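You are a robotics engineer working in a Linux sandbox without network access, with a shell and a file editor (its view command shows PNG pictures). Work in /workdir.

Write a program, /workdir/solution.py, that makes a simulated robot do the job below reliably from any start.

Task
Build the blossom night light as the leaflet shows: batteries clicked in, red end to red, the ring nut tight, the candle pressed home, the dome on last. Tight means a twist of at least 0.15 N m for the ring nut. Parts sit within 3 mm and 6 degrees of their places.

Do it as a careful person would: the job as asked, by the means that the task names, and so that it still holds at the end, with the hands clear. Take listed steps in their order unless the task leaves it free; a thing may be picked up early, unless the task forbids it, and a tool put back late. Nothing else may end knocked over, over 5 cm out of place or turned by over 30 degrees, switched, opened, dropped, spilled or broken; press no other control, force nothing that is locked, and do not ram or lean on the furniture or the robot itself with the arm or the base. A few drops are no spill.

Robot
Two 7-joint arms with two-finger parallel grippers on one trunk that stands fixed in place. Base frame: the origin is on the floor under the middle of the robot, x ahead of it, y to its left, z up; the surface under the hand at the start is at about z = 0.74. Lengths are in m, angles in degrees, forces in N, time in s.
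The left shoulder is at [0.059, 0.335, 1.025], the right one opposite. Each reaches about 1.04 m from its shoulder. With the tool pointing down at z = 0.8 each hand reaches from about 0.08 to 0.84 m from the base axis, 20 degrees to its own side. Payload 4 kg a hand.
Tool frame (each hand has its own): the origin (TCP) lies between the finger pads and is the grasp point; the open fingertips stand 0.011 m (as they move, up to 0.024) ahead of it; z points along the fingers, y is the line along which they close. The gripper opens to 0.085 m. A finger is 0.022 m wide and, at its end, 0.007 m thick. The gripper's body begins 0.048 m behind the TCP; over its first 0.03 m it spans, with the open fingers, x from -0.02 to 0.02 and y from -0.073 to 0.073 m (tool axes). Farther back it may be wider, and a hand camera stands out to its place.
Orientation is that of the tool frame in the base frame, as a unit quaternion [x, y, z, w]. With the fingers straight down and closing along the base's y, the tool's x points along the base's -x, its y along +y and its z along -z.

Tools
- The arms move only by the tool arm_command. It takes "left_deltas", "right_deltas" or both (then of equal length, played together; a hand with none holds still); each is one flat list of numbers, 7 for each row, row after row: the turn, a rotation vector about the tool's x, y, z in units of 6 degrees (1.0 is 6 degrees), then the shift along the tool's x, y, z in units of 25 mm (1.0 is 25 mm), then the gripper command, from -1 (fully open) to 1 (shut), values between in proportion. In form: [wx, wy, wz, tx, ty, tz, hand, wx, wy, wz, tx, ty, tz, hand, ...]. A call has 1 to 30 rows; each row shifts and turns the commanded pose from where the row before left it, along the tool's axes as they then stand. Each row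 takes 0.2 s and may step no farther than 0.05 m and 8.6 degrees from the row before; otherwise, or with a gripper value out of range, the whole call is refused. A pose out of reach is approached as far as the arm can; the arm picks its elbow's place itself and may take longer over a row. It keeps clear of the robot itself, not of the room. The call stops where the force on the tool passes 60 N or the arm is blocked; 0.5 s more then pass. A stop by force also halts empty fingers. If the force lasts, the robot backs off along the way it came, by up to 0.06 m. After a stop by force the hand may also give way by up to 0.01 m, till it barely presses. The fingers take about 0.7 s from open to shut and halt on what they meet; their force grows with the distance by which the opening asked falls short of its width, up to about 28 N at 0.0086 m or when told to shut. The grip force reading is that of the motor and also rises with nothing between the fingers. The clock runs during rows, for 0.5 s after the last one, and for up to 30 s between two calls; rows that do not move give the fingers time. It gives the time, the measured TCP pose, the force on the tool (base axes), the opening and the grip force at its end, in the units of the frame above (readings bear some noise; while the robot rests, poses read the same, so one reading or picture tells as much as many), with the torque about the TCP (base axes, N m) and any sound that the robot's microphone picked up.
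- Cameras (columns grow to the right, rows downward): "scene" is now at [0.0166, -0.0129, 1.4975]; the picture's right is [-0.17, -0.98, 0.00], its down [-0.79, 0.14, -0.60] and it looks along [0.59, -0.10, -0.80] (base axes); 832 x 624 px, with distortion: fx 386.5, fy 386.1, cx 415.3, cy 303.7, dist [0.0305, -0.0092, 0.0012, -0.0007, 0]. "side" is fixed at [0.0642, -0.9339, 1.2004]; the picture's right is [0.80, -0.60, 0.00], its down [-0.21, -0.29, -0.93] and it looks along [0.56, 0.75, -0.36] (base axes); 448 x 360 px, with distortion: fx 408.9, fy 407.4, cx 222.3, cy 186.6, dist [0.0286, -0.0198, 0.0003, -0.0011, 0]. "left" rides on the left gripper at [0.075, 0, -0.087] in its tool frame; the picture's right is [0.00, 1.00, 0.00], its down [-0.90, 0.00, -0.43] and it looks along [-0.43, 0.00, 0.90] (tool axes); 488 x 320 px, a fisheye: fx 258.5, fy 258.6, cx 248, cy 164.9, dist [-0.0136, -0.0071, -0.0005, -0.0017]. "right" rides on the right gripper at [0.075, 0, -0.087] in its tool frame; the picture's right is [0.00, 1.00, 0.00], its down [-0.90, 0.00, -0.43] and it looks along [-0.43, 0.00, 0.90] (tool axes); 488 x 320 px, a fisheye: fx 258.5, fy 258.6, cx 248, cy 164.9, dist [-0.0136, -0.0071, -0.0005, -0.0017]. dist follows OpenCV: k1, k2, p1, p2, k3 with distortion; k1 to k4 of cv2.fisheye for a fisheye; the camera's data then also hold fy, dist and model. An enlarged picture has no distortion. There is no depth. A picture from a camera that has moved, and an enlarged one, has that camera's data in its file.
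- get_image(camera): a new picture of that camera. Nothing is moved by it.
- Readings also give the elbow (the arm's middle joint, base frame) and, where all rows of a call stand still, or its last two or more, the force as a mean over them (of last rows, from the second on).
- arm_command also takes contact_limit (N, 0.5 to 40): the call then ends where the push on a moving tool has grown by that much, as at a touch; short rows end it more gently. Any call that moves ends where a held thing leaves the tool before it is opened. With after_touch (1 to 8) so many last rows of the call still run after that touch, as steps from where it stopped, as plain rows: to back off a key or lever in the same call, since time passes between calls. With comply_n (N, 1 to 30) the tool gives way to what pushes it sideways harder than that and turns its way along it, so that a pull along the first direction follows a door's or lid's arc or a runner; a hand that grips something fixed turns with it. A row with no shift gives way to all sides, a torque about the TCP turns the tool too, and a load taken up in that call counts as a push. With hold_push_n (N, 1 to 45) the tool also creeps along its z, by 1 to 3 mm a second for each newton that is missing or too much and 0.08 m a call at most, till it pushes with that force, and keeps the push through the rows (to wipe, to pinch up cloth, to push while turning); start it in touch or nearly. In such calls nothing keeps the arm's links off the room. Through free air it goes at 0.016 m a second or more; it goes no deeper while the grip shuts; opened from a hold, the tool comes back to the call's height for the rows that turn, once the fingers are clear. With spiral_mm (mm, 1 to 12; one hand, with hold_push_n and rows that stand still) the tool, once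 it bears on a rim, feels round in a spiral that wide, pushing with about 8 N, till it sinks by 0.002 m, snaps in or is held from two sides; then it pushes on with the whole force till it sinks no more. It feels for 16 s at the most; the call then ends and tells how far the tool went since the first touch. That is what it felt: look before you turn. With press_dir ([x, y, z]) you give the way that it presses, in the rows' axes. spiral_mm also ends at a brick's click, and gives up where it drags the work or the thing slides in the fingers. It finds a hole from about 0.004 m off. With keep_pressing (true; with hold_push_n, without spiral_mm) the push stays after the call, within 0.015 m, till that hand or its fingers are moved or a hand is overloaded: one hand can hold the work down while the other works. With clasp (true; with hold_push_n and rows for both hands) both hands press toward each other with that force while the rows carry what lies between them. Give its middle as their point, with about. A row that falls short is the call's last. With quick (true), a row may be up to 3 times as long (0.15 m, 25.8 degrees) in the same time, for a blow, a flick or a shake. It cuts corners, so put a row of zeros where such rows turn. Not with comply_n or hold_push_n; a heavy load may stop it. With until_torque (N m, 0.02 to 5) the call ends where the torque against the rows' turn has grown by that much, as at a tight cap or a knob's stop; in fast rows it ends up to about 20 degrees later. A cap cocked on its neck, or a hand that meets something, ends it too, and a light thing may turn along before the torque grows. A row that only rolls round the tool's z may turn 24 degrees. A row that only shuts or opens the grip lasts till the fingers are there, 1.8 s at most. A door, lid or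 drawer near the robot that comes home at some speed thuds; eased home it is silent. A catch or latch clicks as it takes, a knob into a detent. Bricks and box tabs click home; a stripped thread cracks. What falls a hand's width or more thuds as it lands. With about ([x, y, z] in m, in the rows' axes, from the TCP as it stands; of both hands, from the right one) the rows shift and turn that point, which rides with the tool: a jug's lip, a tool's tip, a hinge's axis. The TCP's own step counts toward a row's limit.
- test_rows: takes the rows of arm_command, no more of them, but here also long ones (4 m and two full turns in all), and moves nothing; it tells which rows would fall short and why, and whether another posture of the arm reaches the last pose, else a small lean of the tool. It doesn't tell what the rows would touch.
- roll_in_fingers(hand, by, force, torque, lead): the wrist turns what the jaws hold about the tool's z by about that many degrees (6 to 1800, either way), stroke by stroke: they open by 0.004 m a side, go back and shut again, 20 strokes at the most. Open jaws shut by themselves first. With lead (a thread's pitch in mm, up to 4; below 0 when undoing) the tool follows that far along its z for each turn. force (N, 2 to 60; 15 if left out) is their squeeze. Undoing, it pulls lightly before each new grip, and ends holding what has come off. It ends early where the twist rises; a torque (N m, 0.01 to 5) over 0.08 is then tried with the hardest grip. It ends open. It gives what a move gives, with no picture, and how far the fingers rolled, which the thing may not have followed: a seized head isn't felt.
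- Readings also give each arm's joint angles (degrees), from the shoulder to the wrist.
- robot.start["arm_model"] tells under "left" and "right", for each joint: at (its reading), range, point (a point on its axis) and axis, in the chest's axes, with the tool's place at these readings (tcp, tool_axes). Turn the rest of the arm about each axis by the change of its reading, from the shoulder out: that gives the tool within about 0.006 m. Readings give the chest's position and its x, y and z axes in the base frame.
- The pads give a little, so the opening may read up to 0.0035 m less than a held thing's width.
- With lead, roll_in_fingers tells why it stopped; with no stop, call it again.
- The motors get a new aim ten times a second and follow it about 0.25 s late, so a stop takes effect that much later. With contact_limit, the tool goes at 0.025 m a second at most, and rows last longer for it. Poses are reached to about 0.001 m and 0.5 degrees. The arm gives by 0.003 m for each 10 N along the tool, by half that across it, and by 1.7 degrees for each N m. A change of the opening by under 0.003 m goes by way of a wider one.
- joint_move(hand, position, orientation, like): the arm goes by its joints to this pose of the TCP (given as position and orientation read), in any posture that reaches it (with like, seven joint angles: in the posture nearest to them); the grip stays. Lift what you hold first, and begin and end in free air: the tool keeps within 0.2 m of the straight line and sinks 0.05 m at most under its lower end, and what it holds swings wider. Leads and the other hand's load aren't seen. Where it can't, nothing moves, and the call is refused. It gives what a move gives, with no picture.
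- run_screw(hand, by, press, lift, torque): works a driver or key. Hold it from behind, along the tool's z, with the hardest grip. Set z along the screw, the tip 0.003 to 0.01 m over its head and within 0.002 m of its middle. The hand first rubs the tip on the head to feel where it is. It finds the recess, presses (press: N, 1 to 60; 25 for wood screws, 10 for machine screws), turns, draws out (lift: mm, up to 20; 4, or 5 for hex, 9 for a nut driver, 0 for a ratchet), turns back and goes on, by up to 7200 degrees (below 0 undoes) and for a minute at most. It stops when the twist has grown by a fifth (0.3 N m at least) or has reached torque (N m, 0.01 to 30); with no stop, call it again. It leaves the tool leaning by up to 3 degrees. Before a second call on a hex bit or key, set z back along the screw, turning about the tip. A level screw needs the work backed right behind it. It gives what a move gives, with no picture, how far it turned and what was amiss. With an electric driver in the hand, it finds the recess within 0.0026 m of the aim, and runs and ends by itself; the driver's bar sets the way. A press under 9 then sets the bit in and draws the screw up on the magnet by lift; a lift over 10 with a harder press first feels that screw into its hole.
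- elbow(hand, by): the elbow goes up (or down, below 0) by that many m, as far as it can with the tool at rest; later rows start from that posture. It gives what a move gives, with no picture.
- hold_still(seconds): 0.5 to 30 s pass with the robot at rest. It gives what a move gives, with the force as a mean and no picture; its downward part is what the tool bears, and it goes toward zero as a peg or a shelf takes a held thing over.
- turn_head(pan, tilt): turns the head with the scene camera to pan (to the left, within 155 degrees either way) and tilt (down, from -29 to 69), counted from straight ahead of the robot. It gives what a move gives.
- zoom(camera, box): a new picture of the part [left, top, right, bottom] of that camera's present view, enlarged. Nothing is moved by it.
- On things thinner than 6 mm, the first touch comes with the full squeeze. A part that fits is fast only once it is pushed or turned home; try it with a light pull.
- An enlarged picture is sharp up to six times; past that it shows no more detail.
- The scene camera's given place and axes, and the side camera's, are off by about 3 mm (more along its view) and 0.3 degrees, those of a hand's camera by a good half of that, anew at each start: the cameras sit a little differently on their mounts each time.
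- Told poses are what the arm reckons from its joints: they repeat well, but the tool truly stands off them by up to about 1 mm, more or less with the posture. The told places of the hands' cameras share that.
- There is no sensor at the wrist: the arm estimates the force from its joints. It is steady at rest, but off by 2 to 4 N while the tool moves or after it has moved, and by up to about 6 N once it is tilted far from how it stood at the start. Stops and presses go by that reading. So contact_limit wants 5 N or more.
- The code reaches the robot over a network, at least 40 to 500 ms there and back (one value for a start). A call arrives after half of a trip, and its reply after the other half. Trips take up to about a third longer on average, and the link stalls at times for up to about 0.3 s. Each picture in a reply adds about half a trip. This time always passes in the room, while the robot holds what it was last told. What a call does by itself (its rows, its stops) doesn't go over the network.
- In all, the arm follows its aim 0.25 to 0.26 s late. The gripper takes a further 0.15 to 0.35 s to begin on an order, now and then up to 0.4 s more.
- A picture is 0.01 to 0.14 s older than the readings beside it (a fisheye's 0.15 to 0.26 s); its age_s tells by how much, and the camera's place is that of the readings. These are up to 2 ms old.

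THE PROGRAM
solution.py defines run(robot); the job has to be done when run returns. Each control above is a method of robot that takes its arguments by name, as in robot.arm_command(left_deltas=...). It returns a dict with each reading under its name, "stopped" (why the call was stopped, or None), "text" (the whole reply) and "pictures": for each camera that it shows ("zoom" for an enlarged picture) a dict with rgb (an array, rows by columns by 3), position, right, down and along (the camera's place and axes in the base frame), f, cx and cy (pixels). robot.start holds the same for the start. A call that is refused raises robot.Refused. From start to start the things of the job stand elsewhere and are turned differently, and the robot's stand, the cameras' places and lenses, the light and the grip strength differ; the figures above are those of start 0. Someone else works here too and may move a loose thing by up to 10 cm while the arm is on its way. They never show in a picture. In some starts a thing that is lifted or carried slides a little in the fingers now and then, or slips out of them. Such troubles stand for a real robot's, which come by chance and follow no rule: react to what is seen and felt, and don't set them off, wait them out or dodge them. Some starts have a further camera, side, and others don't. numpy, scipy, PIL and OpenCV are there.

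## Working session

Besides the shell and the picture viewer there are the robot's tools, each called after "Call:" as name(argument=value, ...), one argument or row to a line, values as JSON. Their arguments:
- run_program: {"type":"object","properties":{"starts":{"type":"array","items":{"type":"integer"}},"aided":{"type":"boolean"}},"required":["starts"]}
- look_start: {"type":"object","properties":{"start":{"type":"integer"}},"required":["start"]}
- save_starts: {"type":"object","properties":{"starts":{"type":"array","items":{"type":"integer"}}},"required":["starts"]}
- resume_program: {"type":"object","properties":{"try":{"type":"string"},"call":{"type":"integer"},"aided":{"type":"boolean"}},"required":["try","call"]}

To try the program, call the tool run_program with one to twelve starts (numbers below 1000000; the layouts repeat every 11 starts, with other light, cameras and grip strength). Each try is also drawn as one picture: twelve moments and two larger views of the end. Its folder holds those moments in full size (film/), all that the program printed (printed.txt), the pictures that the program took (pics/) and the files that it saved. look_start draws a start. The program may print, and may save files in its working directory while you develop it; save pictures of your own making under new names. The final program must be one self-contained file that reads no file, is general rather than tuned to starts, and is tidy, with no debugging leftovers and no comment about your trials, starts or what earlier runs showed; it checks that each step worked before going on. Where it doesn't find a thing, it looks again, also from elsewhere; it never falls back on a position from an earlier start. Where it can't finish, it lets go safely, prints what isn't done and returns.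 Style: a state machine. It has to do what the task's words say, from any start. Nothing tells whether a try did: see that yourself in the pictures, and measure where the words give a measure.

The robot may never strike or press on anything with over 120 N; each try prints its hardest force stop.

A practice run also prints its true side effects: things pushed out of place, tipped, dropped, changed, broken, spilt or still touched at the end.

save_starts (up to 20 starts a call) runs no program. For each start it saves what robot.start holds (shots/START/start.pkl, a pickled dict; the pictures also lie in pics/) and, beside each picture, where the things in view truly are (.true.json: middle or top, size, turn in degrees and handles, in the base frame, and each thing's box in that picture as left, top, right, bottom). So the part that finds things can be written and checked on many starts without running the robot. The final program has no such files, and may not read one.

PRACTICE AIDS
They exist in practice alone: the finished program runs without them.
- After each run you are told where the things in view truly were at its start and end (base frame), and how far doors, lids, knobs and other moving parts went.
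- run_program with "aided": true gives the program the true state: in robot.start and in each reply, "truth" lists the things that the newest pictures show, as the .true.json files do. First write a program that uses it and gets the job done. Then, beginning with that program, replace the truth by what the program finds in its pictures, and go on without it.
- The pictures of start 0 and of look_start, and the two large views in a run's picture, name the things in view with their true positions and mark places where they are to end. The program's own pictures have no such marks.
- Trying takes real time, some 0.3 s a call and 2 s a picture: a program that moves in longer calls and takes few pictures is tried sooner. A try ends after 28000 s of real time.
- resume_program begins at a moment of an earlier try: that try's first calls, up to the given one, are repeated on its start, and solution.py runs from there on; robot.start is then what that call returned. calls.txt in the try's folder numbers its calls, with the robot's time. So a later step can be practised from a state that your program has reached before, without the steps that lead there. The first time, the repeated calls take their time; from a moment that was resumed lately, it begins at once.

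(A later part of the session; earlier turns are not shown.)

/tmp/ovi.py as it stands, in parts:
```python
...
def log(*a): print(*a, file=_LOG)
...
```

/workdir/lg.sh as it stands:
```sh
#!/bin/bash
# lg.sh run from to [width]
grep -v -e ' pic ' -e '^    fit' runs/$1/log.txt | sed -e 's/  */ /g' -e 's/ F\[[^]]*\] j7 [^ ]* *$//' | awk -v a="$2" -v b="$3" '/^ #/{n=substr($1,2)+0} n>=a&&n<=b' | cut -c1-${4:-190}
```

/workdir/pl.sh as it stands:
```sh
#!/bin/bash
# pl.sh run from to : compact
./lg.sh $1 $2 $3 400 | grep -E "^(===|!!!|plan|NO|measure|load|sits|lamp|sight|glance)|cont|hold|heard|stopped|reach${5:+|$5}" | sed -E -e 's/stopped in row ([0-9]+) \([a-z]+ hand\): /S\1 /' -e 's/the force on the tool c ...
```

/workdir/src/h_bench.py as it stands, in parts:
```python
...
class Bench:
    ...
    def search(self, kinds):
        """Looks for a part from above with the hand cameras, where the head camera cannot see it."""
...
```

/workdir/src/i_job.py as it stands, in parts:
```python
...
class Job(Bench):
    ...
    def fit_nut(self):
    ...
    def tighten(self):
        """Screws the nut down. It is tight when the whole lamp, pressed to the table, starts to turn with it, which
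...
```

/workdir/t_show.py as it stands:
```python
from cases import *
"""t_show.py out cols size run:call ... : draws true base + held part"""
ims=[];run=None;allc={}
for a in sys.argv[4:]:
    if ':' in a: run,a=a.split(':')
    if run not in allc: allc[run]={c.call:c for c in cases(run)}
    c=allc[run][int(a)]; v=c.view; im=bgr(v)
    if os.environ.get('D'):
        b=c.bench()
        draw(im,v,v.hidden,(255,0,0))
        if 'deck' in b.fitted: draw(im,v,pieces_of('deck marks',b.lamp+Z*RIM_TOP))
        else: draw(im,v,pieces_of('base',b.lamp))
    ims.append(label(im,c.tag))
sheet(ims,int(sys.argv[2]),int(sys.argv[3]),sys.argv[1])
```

```bash
cd /workdir && cat > t_tight.py <<'EOF'
import re,glob,sys
for f in sorted(glob.glob('runs/'+sys.argv[1]+'/log.txt')):
    t=open(f).read()
    m=re.search(r'=== fit_nut(?!.*=== fit_nut)(.*?)=== tighten(.*?)=== fit_candle',t,re.S)
    if not m: continue
    sp=[re.sub(r'.*?F(\[[^]]*\]).*spir3 ?(.{0,30}).*',r'\1\2',l)[:12] for l in m[1].split('\n') if 'spir' in l]
    ld=[l for l in m[1].split('\n') if l.startswith('load')][-1]
    tot=0;out=[];prev=None
    for l in m[2].split('\n'):
        q=re.match(r'  #\d+ \d+s [lr](\d+) \[(\S+) (\S+) (\S+)\] f(\S+) l\d+ op(\S+)',l)
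        if q:
            fh=float(q[5]); 
            if float(q[6])<34 and prev is not None: tot+=round((prev-fh)%360) if abs((prev-fh+180)%360-180)>3 else 0
            prev=fh; p=(float(q[2]),float(q[3]))
        q=re.match(r'lamp \ds base \[(\S+) (\S+) \S+ y(\S+)',l)
        if q and prev is not None: out.append('%d:%.0f(%.1f)'%(tot,float(q[3]),((float(q[1])-p[0])**2+(float(q[2])-p[1])**2)**.5))
    print(f[5:-8],sp,ld[ld.index(' in ['):],tot,*out[:1],*out[-3:])
EOF
python3 t_tight.py '0[12][189]*' | cut -c1-220
```

```text
018_start11 []  in [-0.4 0.0 21.4] [0.9 0.1] TRUEin [-0.5 -0.1 21.7] 1109 300:-92(0.4) 1080:-93(1.0) 1094:-94(0.6) 1109:-107(0.7)
018_start13 ['[-6 3 11]']  in [-0.2 -0.1 21.5] [-0.0 -0.0] TRUEin [1.2 -0.4 20.9] 1125 300:-94(3.8) 1094:-97(1.3) 1110:-101(1.2) 1125:-104(1.9)
018_start15 []  in [0.4 1.0 21.5] [1.3 -0.0] TRUEin [1.5 0.2 20.3] 1125 300:-94(0.6) 1095:-96(0.9) 1110:-99(1.2) 1125:-111(0.9)
018_start17 []  in [1.3 0.4 21.7] [0.6 0.0] TRUEin [1.9 0.1 21.1] 1124 300:-90(0.9) 1094:-93(1.7) 1109:-93(2.2) 1124:-105(2.0)
018_start18 ['[-3 -9 12]']  in [0.8 0.7 20.2] [1.1 0.0] TRUEin [1.2 -0.3 19.8] 1124 300:-111(0.7) 1095:-112(0.9) 1109:-115(0.9) 1124:-122(1.1)
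018_start20 []  in [0.3 -0.5 20.6] [0.3 -0.0] TRUEin [-0.2 -0.1 19.8] 1170 300:-3(1.1) 1140:-7(2.0) 1155:-11(1.9) 1170:-13(1.6)
018_start21 []  in [0.1 0.5 21.5] [0.6 -0.0] TRUEin [0.5 -0.3 20.3] 1109 300:-90(0.2) 1080:-91(0.5) 1094:-91(0.7) 1109:-103(0.6)
019_start22 ['[1 0 0]stopp']  in [0.2 0.6 20.4] [0.7 0.0] TRUEin [-0.1 -1.1 20.7] 1109 300:-92(1.6) 1080:-94(1.4) 1094:-95(1.4) 1109:-105(1.0)
019_start23 ['[-1 -7 6]']  in [-0.4 0.1 20.3] [0.5 -0.0] TRUEin [-1.6 -0.8 20.6] 1125 300:-93(0.9) 1095:-95(1.1) 1110:-97(0.9) 1125:-106(0.8)
019_start24 []  in [0.3 -0.2 21.3] [0.9 0.0] TRUEin [0.9 -0.4 21.1] 1125 300:-89(1.1) 1095:-96(1.1) 1110:-98(1.1) 1125:-98(0.7)
019_start26 []  in [-0.3 -0.8 21.6] [0.7 0.0] TRUEin [0.2 -0.4 20.6] 1124 300:-91(1.3) 1095:-93(0.7) 1109:-95(0.9) 1124:-108(1.2)
019_start27 ['[0 1 -0]stop']  in [-0.5 0.4 22.4] [0.2 0.0] TRUEin [-0.3 0.6 22.4] 1124 300:-90(0.8) 1095:-91(1.5) 1109:-97(1.4) 1124:-111(1.7)
019_start28 ['[-0 0 -0]sto']  in [0.2 -0.8 21.0] [0.7 0.0] TRUEin [1.1 0.0 20.0] 1124 300:-92(0.6) 1095:-93(1.1) 1109:-100(0.9) 1124:-106(0.9)
019_start29 ['[-1 -6 4]']  in [-0.4 0.5 21.4] [0.4 0.0] TRUEin [0.4 0.1 20.6] 1123 299:-86(0.9) 1093:-90(0.7) 1108:-95(1.0) 1123:-98(1.3)
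019_start30 ['[-1 -1 1]sto']  in [-0.6 -0.3 21.5] [0.7 -0.0] TRUEin [-0.2 0.4 21.4] 1109 300:-89(1.3) 1080:-90(2.4) 1094:-91(2.0) 1109:-100(2.4)
019_start31 ['[-0 -2 -0]st']  in [0.3 0.3 20.6] [0.7 -0.0] TRUEin [-0.2 0.9 20.7] 1109 300:-2(0.1) 1080:-2(1.0) 1094:-5(0.8) 1109:-17(0.8)
019_start32 ['[0 -1 -0]sto']  in [0.1 0.5 22.3] [1.5 0.0] TRUEin [0.6 0.1 21.0] 1139 300:-88(1.0) 1109:-93(0.6) 1124:-93(0.4) 1139:-99(0.3)
021_start33 []  in [0.0 -0.2 22.2] [0.5 0.0] TRUEin [0.5 -0.6 21.9] 1124 300:-89(1.1) 1094:-90(0.8) 1109:-94(0.8) 1124:-104(0.7)
021_start34 ['[0 0 4]stopp']  in [-0.1 0.1 21.9] [0.7 -0.0] TRUEin [-0.5 0.6 20.3] 1710 300:-89(0.4) 1680:-89(1.3) 1695:-91(1.0) 1710:-100(0.9)
021_start35 ['[1 0 3]stopp']  in [0.1 -0.2 20.3] [0.9 0.0] TRUEin [-0.3 0.1 21.1] 1126 300:-92(1.6) 1096:-94(1.7) 1111:-99(1.5) 1126:-103(0.8)
021_start36 ['[-1 -2 -0]st']  in [-0.4 0.6 21.2] [1.1 0.1] TRUEin [0.2 0.2 20.7] 1124 300:-88(1.3) 1094:-90(1.0) 1110:-97(0.8) 1124:-111(0.8)
021_start38 ['[-6 -5 10]']  in [-1.1 1.4 21.0] [0.5 -0.0] TRUEin [-1.0 0.3 20.8] 300 300:-110(4.9) 300:-110(4.9)
021_start39 []  in [-0.0 -0.0 21.5] [0.0 0.0] TRUEin [1.4 -0.3 22.0] 1111 301:-92(0.8) 1081:-92(0.9) 1096:-97(0.7) 1111:-109(0.9)
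021_start41 ['[-0 -1 2]sto']  in [-0.8 0.3 21.1] [0.9 0.0] TRUEin [0.6 0.7 20.9] 1109 300:-91(0.8) 1080:-91(3.1) 1095:-94(3.4) 1109:-99(3.5)
021_start42 []  in [-0.1 -0.0 21.5] [0.0 0.0] TRUEin [0.1 -0.2 23.4] 1155 300:87(0.8) 1124:81(2.2) 1140:81(2.3) 1155:77(1.8)
021_start43 []  in [0.5 0.4 21.5] [0.4 -0.0] TRUEin [0.8 0.0 21.3] 1124 300:-89(2.5) 1094:-90(1.1) 1109:-96(1.1) 1124:-104(1.1)
```

```bash
cd /workdir && awk '/=== fit_nut/{p=1} /=== fit_candle/{p=0} p' runs/021_start34/log.txt | grep -v ' pic \|  fit' | sed -e 's/ t0.0 h0 ERR.*true \(y[^ ]*\) t0 |.*/ \1/' | awk 'NR>9' | cut -c1-110 | awk 'NR<32 || NR%12==0' | head -50
```

```text
  #71 122s l1 [514.4 174.8 772.7] f-0 l0 op31.9 F[0 -1 4] j7 37,46,8/-45  
load True nut [514.4 174.9 751.5] y-0.1 t0.2 h-90 ERR [-0.6 0.9 -0.5] true y-29 t0 in [0.0 0.0 21.2] [0.0 0.0]
  #73 124s l5 [514.8 174.6 818.3] f-0 l0 op31.5 F[-0 1 0] j7 39,41,5/-42  
  #74 127s l10 [584.5 -43.3 863.3] f0 l0 op31.5 F[0 2 2] j7 48,57,-21/-46  
lamp 0s base [584.1 -43.3 772.0] y-88.5 y-88
load True nut [584.3 -43.5 841.4] y0.1 t0.8 h17 ERR [0.3 0.5 -1.6] true y-23 t0 in [-0.1 0.1 21.9] [0.7 -0.0] 
  #77 129s l2 [583.2 -43.8 837.3] f0 l1 op31.5 F[0 -2 2] j7 49,58,-20/-47 cont10 
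  #78 131s l4 [584.6 -42.7 830.4] f-0 l1 op31.5 F[1 0 2] j7 48,58,-20/-46 cont6 stopped in row 4 (left hand): 
  #79 137s l2 [583.1 -42.9 825.2] f-1 l1 op31.2 F[0 0 4] j7 49,58,-20/-47 hold10 spir3 stopped in row 2 (left 
  #80 138s l1 [583.1 -42.9 825.2] f-1 l1 op45.2 F[0 0 3] j7 49,58,-20/-47  
=== tighten at 138s call 80
lamp 0s base [583.6 -42.9 772.0] y-88.5 y-88
  #82 140s l1 [583.3 -43.1 822.9] f-1 l0 op45.2 F[-0 -1 3] j7 48,59,-20/-46  
  #83 142s l6 [583.9 -43.3 822.2] f120 l0 op45.2 F[1 0 2] j7 57,67,-128/-166  
  #84 144s l1 [583.7 -42.6 823.0] f119 l0 op33.3 F[-1 1 -1] j7 57,67,-128/-166  
  #85 145s l1 [583.7 -42.7 823.0] f119 l0 op33.3 F[-2 0 2] j7 57,67,-128/-166  
  #86 150s l14 [583.6 -42.6 821.1] f179 l0 op32.5 F[-2 1 4] j7 15,70,119/134  
lamp 0s base [584.0 -42.4 772.0] y-88.8 y-88
  #88 152s l1 [583.5 -42.6 820.1] f179 l0 op46.0 F[-2 0 3] j7 15,70,118/134  
  #89 153s l1 [583.9 -43.0 821.6] f179 l0 op46.0 F[1 -1 3] j7 16,70,119/135  
  #90 158s l12 [584.4 -42.4 821.2] f90 l0 op46.0 F[-2 -1 3] j7 57,67,-98/-136  
  #91 160s l1 [583.7 -42.7 821.7] f90 l0 op30.8 F[-2 2 3] j7 57,66,-98/-136  
  #92 160s l1 [583.7 -42.7 821.6] f90 l0 op30.8 F[-2 1 4] j7 57,66,-98/-136  
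  #93 166s l14 [584.0 -43.3 819.9] f149 l0 op30.8 F[1 0 4] j7 15,71,148/164  
lamp 0s base [584.9 -42.4 772.0] y-88.4 y-88
  #95 167s l1 [584.1 -42.2 818.8] f149 l0 op44.8 F[1 -0 1] j7 15,71,148/164  
  #96 168s l1 [584.6 -43.4 820.6] f149 l0 op44.8 F[0 -1 2] j7 15,71,148/164  
  #97 173s l14 [584.7 -42.4 820.7] f90 l0 op44.8 F[0 1 2] j7 54,63,-102/-136  
  #98 175s l1 [584.2 -42.9 820.7] f89 l0 op30.8 F[-2 2 2] j7 54,63,-102/-136  
  #99 176s l1 [584.2 -42.9 820.7] f89 l0 op30.8 F[-2 2 5] j7 53,63,-102/-136  
  #100 178s l6 [583.7 -42.9 820.2] f-31 l0 op30.8 F[-3 1 5] j7 23,62,-21/-16  
lamp 0s base [586.0 -43.3 772.0] y-88.7 y-88
lamp 0s base [585.7 -43.1 772.0] y-88.7 y-88
  #129 203s l1 [585.4 -43.0 819.0] f89 l0 op30.8 F[-5 0 2] j7 56,66,-99/-136  
  #141 211s l1 [585.6 -43.3 818.5] f-1 l0 op30.8 F[-0 -2 4] j7 33,58,-37/-46  
  #153 219s l1 [585.5 -43.7 818.1] f-91 l0 op30.8 F[-3 0 5] j7 16,70,29/44  
  #165 228s l1 [585.7 -43.9 817.8] f179 l0 op30.8 F[-1 2 7] j7 13,78,114/134  
lamp 0s base [587.7 -42.7 772.0] y-88.6 y-88
lamp 0s base [587.6 -43.1 772.0] y-88.7 y-88
lamp 0s base [587.8 -42.1 772.0] y-88.6 y-88
lamp 0s base [588.5 -42.2 772.0] y-88.6 y-88
  #225 283s l1 [587.1 -42.7 816.6] f45 l0 op30.8 F[-4 1 5] j7 44,59,-69/-91  
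  #237 291s l1 [587.8 -42.0 816.3] f-45 l0 op30.8 F[-3 3 5] j7 20,64,-10/-1  
  #249 301s l1 [588.9 -41.9 815.3] f-120 l0 op45.2 F[0 -0 1] j7 14,75,56/74  
```

```bash
cd /workdir && for r in 019_start24 021_start42 018_start20 019_start32 018_start13 019_start29 021_start41; do echo $r; awk '/=== tighten/{p=1} /=== fit_candle/{p=0} p' runs/$r/log.txt | grep -v ' pic \|  fit' | sed -e 's/lamp 0s base \[.*772.0\] \(y[^ ]*\) t0.0 h0 ERR.*true \(y[^ ]*\) t0 |.*/ \1 \2;/' -e 's/.* \(f[-0-9]*\) l[0-9]* \(op[^ ]*\) \(F\[[^]]*\]\).*/\1 \2 \3/' | tail -18 | tr '\n' ' '; echo; done
```

```text
019_start24
f-15 op30.8 F[-2 -1 3]  y-90.7 y-91; f-30 op30.8 F[-2 -1 3]  y-90.2 y-91; f-45 op30.8 F[-3 -1 3]  y-90.1 y-91; f-60 op30.8 F[-2 2 4]  y-90.3 y-91; f-75 op30.8 F[-1 -0 3]  y-90.4 y-91; f-90 op31.2 F[-0 0 3]  y-95.6 y-96; f-105 op32.0 F[1 -2 1]  y-97.6 y-98; f-120 op31.2 F[2 -1 2]  y-98.3 y-99; f-120 op45.2 F[0 -1 -0] f-120 op45.2 F[0 -1 -1] 
021_start42
f-14 op30.8 F[-0 1 5]  y86.3 y-5; f-29 op30.8 F[-1 1 5]  y86.5 y-5; f-44 op30.8 F[-2 -1 6]  y85.7 y-6; f-59 op31.7 F[1 1 4]  y83.6 y-8; f-74 op31.7 F[1 -1 5]  y83.8 y-8; f-88 op31.7 F[1 -1 4]  y81.0 y-11; f-104 op31.7 F[0 0 3]  y80.8 y-11; f-119 op31.2 F[-0 -0 4]  y77.2 y-14; f-119 op45.1 F[-0 -0 2] f-119 op45.1 F[-0 1 0] 
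018_start20
f-15 op30.7 F[-0 -1 3]  y-4.1 y-3; f-30 op30.7 F[0 -1 4]  y-4.1 y-3; f-45 op30.7 F[-2 -1 5]  y-4.2 y-3; f-60 op31.3 F[-2 -3 4]  y-6.3 y-6; f-74 op31.9 F[1 -0 4]  y-7.5 y-7; f-90 op30.7 F[-1 -1 2]  y-7.4 y-7; f-105 op31.9 F[1 -0 1]  y-10.9 y-10; f-120 op31.6 F[-1 -1 -0]  y-12.9 y-12; f-120 op45.6 F[-0 -1 -1] f-120 op45.6 F[-0 -1 -1] 
019_start32
f-15 op30.7 F[-2 -2 2]  y-89.1 y-89; f-30 op30.7 F[-2 -2 2]  y-88.8 y-89; f-45 op30.7 F[-1 -3 2]  y-89.0 y-89; f-60 op30.7 F[-1 -4 1]  y-88.8 y-89; f-74 op31.4 F[-2 -2 3]  y-90.3 y-90; f-89 op32.0 F[-2 -1 2]  y-93.4 y-93; f-104 op31.4 F[-2 0 1]  y-93.3 y-93; f-119 op31.7 F[1 0 2] lamp 1s base [595.4 -126.3 772.0] y-98.6 t0.0 h0 ERR [0.4 0.7 0.0] true y-99 t0 | deck [595.4 -126.3 781.0] y-98.6 t0.0 h0 ERR [-0.6 -0.3 0.0] true y-99 t0 f-119 op45.5 F[-0 -1 -1] f-119 op45.5 F[-0 -0 -2] 
018_start13
f-16 op30.7 F[-2 2 5]  y-95.4 y-95; f-31 op30.7 F[-3 2 5]  y-95.4 y-95; f-46 op30.7 F[-3 1 4]  y-95.4 y-95; f-61 op30.7 F[-4 1 5]  y-95.7 y-95; f-76 op30.7 F[-3 1 5]  y-96.2 y-96; f-90 op30.7 F[1 2 5]  y-97.1 y-97; f-106 op31.7 F[0 -1 4] lamp 1s base [574.4 -208.9 772.0] y-101.3 t0.0 h0 ERR [0.4 0.1 0.0] true y-101 t0 | deck [574.4 -208.9 781.0] y-101.3 t0.0 h0 ERR [0.4 -0.9 0.0] true y-101 t0 f-121 op31.9 F[0 1 4]  y-104.5 y-104; f-121 op46.1 F[0 1 1] f-121 op46.1 F[-1 -1 -0] 
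019_start29
f-3 op30.7 F[-3 -2 2]  y-89.7 y-91; f-17 op30.7 F[-4 -2 3]  y-89.7 y-92; f-32 op30.7 F[-2 -1 3]  y-89.7 y-92; f-47 op30.7 F[-4 -2 2]  y-89.7 y-92; f-63 op30.7 F[0 -1 3]  y-89.8 y-92; f-77 op30.7 F[-1 -0 2]  y-90.5 y-92; f-92 op31.6 F[-2 1 0] lamp 1s base [578.7 -175.6 772.0] y-95.3 t0.0 h0 ERR [0.7 -0.6 0.0] true y-97 t0 | deck [578.7 -175.6 781.0] y-95.3 t0.0 h0 ERR [-0.3 -0.6 0.0] true y-95 t0 f-107 op31.9 F[-1 0 -0]  y-97.7 y-100; f-107 op46.1 F[-1 2 -1] f-107 op46.1 F[-2 0 -2] 
021_start41
f15 op30.8 F[1 -2 4]  y-90.7 y-91; f-0 op30.8 F[0 -3 4]  y-90.5 y-91; f-15 op30.8 F[-0 -4 4]  y-90.5 y-91; f-30 op30.8 F[1 -3 3]  y-90.8 y-91; f-45 op30.8 F[-3 -5 4]  y-90.7 y-91; f-60 op30.8 F[-2 -4 4]  y-90.7 y-91; f-75 op30.8 F[-4 -2 5]  y-94.5 y-94; f-89 op31.5 F[-1 -1 5]  y-98.9 y-99; f-90 op45.5 F[0 -1 1] f-90 op45.5 F[-0 1 1] 
```

```bash
cd /workdir && ./pl.sh 021_start37 48 75 | head -30; grep -n 'survey' runs/021_start37/log.txt | tail -1 | cut -c1-200; grep ' pic ' runs/021_start37/log.txt | sed -n 28,50p | tr '\n' ' '
```

```text
lamp 575.4 -200.3 y-89.4 E[0.4 -0.3] y-90 t0 
=== fit_battery at 94s call 49
plan battery [848 42 747] t90 left c13.0 w50 take f-73 l48 -> room f-90 l0 1s
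measure 0s battery [907.5 21.9 747.2] y-167.2 t90.0 h-167 ERR [0.5 0.9 0.2] true y-80 t131
NO PLAN battery [907.5 21.9 747.2] 1s
NO PLAN battery [907.5 21.9 747.2] 2s
!!! Hitch('no hand can get at the part')
=== recover at 107s call 54
=== fit_battery at 118s call 62
NO PLAN battery [909.1 20.5 747.2] 2s
measure 0s battery [908.8 19.9 747.2] y-172.0 t90.0 h-172 ERR [1.8 -1.1 0.2] true y-80 t131
NO PLAN battery [908.8 19.9 747.2] 2s
!!! Hitch('no hand can get at the part')
=== recover at 134s call 66
=== fit_battery at 145s call 75
NO PLAN battery [909.1 20.5 747.2] 2s
317:survey 5s boards {'rack': ('[650.4 45.1 740.0]', 90.2), 'rest': ('[533.6 49.7 740.0]', 88.6), 'leaflet': ('[773.0 -198.3 740.0]', -0.4)} 
  #57 pic scene   #58 pic scene   #59 pic scene   #60 pic scene   #61 pic scene   #62 pic scene   #64 pic left   #66 pic left   #70 pic scene   #71 pic scene   #72 pic scene   #73 pic scene   #74 pic scene   #75 pic scene   #77 pic left   #79 pic left   #82 pic scene   #83 pic scene   #84 pic scene   #85 pic scene   #86 pic scene   #87 pic scene   #90 pic left 
```

```bash
cd /workdir && python3 t_show.py v/a.png 3 440 021_start37:60 64 66; cat t_fall.py
```

```text
from t_plan import *
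"""t_fall.py mode n seed"""
mode,N=sys.argv[1],int(sys.argv[2]); rng=np.random.default_rng(int(sys.argv[3]))
def setup(n,planted):
    J=job(n); J.fitted={('battery',0):Thing('battery',Pose(HOLDERS[0],turn(X,-90)))}
    if mode=='well': J.loose=[t for t in J.loose if t.kind!='battery']; return J
    J.fitted.update(deck=Thing('deck',Pose(Z*RIM_TOP)),nut=Thing('nut',Pose(Z*NUT_SEAT)))
    gone=['deck','nut','battery','battery']
    if mode!='candle': J.fitted['candle']=Thing('candle',Pose(Z*CANDLE_SEAT))
    gone.append('candle')
    for i in planted: J.fitted[('pick',i)]=Thing(DECK_PATTERN[i],Pose(DECK_HOLES[i]+Z*(RIM_TOP-PICK_DEPTH))); gone.append(DECK_PATTERN[i])
    for k in gone:
        t=[t for t in J.loose if t.kind==k]
        if t: J.loose.remove(t[0])
    return J
def rest(kind,xy,head,tilt,floor):
    R=turn(Z,head)@turn(Y,tilt); t=Thing(kind,Pose(np.zeros(3),R)); return Thing(kind,Pose(level(xy-t.middle,floor-t.lowest),R))
def free(J,t):
    a=[(t.pose(Z*h*MM),r*MM) for h,r in BEADS[t.kind]]
    pts=np.vstack(pieces_of(t.kind,t.pose))
    for o in J.built+J.loose:
        if o.kind in ('deck',) or o.kind not in BEADS or (o.kind=='battery' and mode!='well'): continue
        if o.kind=='dome':
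            if np.linalg.norm((pts-o.pose.p)[:,:2],axis=1).min()<.081: return False
            continue
        for h,r in BEADS[o.kind]:
            loc=o.pose.inverse()(pts)
            if np.any((np.hypot(loc[:,0],loc[:,1])<r*MM)&(abs(loc[:,2]-h*MM+4*MM)<8*MM)): return False
    rr=np.linalg.norm((pts-J.lamp.p)[:,:2],axis=1)
    if mode=='well': return rr.min()>.01 and rr.max()<.061
    if mode=='deck': return rr.min()>.016 and norm(flat(t.pose.p-J.lamp.p))<.085
    return rr.min()>.09 and Room([Thing(k,p) for k,p in J.boards.items()]).clearance(pts)>-.001
ok=0
for it in range(N):
    n=rng.integers(11); k=rng.integers(8) if mode!='inv' else rng.integers(4,8)
    if mode=='candle': k=0
    order=list(rng.permutation(4))+list(4+rng.permutation(4)); J=setup(n,order[:k]); kind={'candle':'candle','well':'battery'}.get(mode,DECK_PATTERN[order[k]])
    t=[t for t in J.loose if t.kind==kind]
    if t: J.loose.remove(t[0])
    while True:
        if mode=='deck': xy=J.lamp(DECK_HOLES[order[k]])+vec(*rng.normal(0,.02,2),0); floor=TABLE+.04
        elif mode=='well': xy=J.lamp.p+vec(*rng.normal(0,.04,2),0); floor=TABLE+.018
        else:
            xy=vec(rng.uniform(.3,.85),rng.uniform(-.35,.4),0); floor=support_height(xy,J.fixtures)
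        t=rest(kind,xy,rng.uniform(0,360),180 if mode=='inv' else MARKS[kind].lean,floor)
        if (mode!='deck' or norm(flat(t.middle-J.lamp.p))<.073) and free(J,t): break
    J.loose.append(t); t0=time.time(); out=[]
    if mode in('deck','well'):
        for _ in range(4):
            p=J.plan_for(t,J.table_stops(t),J.arms)
            if p: out.append(show(J,p,t)+' w%.0f'%(p.grasp.width*1000)); break
            pl={s:Thing(x.kind,J.lamp@x.pose) for s,x in J.fitted.items() if x.kind in PICKS}
            for s in sorted(pl,key=lambda s:norm(flat(pl[s].middle-t.middle)))[:3]:
                h=J.fitted.pop(s); J.loose.append(pl[s]); q=J.plan_for(pl[s],J.rack_stops(pl[s]),J.arms)
                if q: pl[s].pose=J.frames['rack']@q.place.pose; out.append('UN '+h.kind+' c%.0f'%q.cost); break
                J.fitted[s]=h; J.loose.pop()
            else: out.append('STUCK'); break
        out.append('r%.0f'%(norm(flat(t.middle-J.lamp.p))*1000))
    else:
        places=[Place('lamp', Pose(h + Z * (RIM_TOP - PICK_DEPTH)), True, 45, slot=('pick', i)) for i,(h,kk) in enumerate(zip(DECK_HOLES,DECK_PATTERN)) if kk==kind and ('pick',i) not in J.fitted] or [Place('lamp', Pose(Z * CANDLE_SEAT), True, 48)]
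        for _ in range(5):
            p=J.plan_for(t,places,J.arms); out.append(show(J,p,t) if p is None or not out or p.cost>20 else p.place.frame[:2]+'%.0f'%p.cost)
            if p is None or p.place.frame=='lamp': break
            J.loose.remove(t); t=settled(Thing(kind,J.frames[p.place.frame]@p.place.pose)); J.loose.append(t)
    print(n,k,' | '.join(out),'%.0fs'%(time.time()-t0),flush=True)
```

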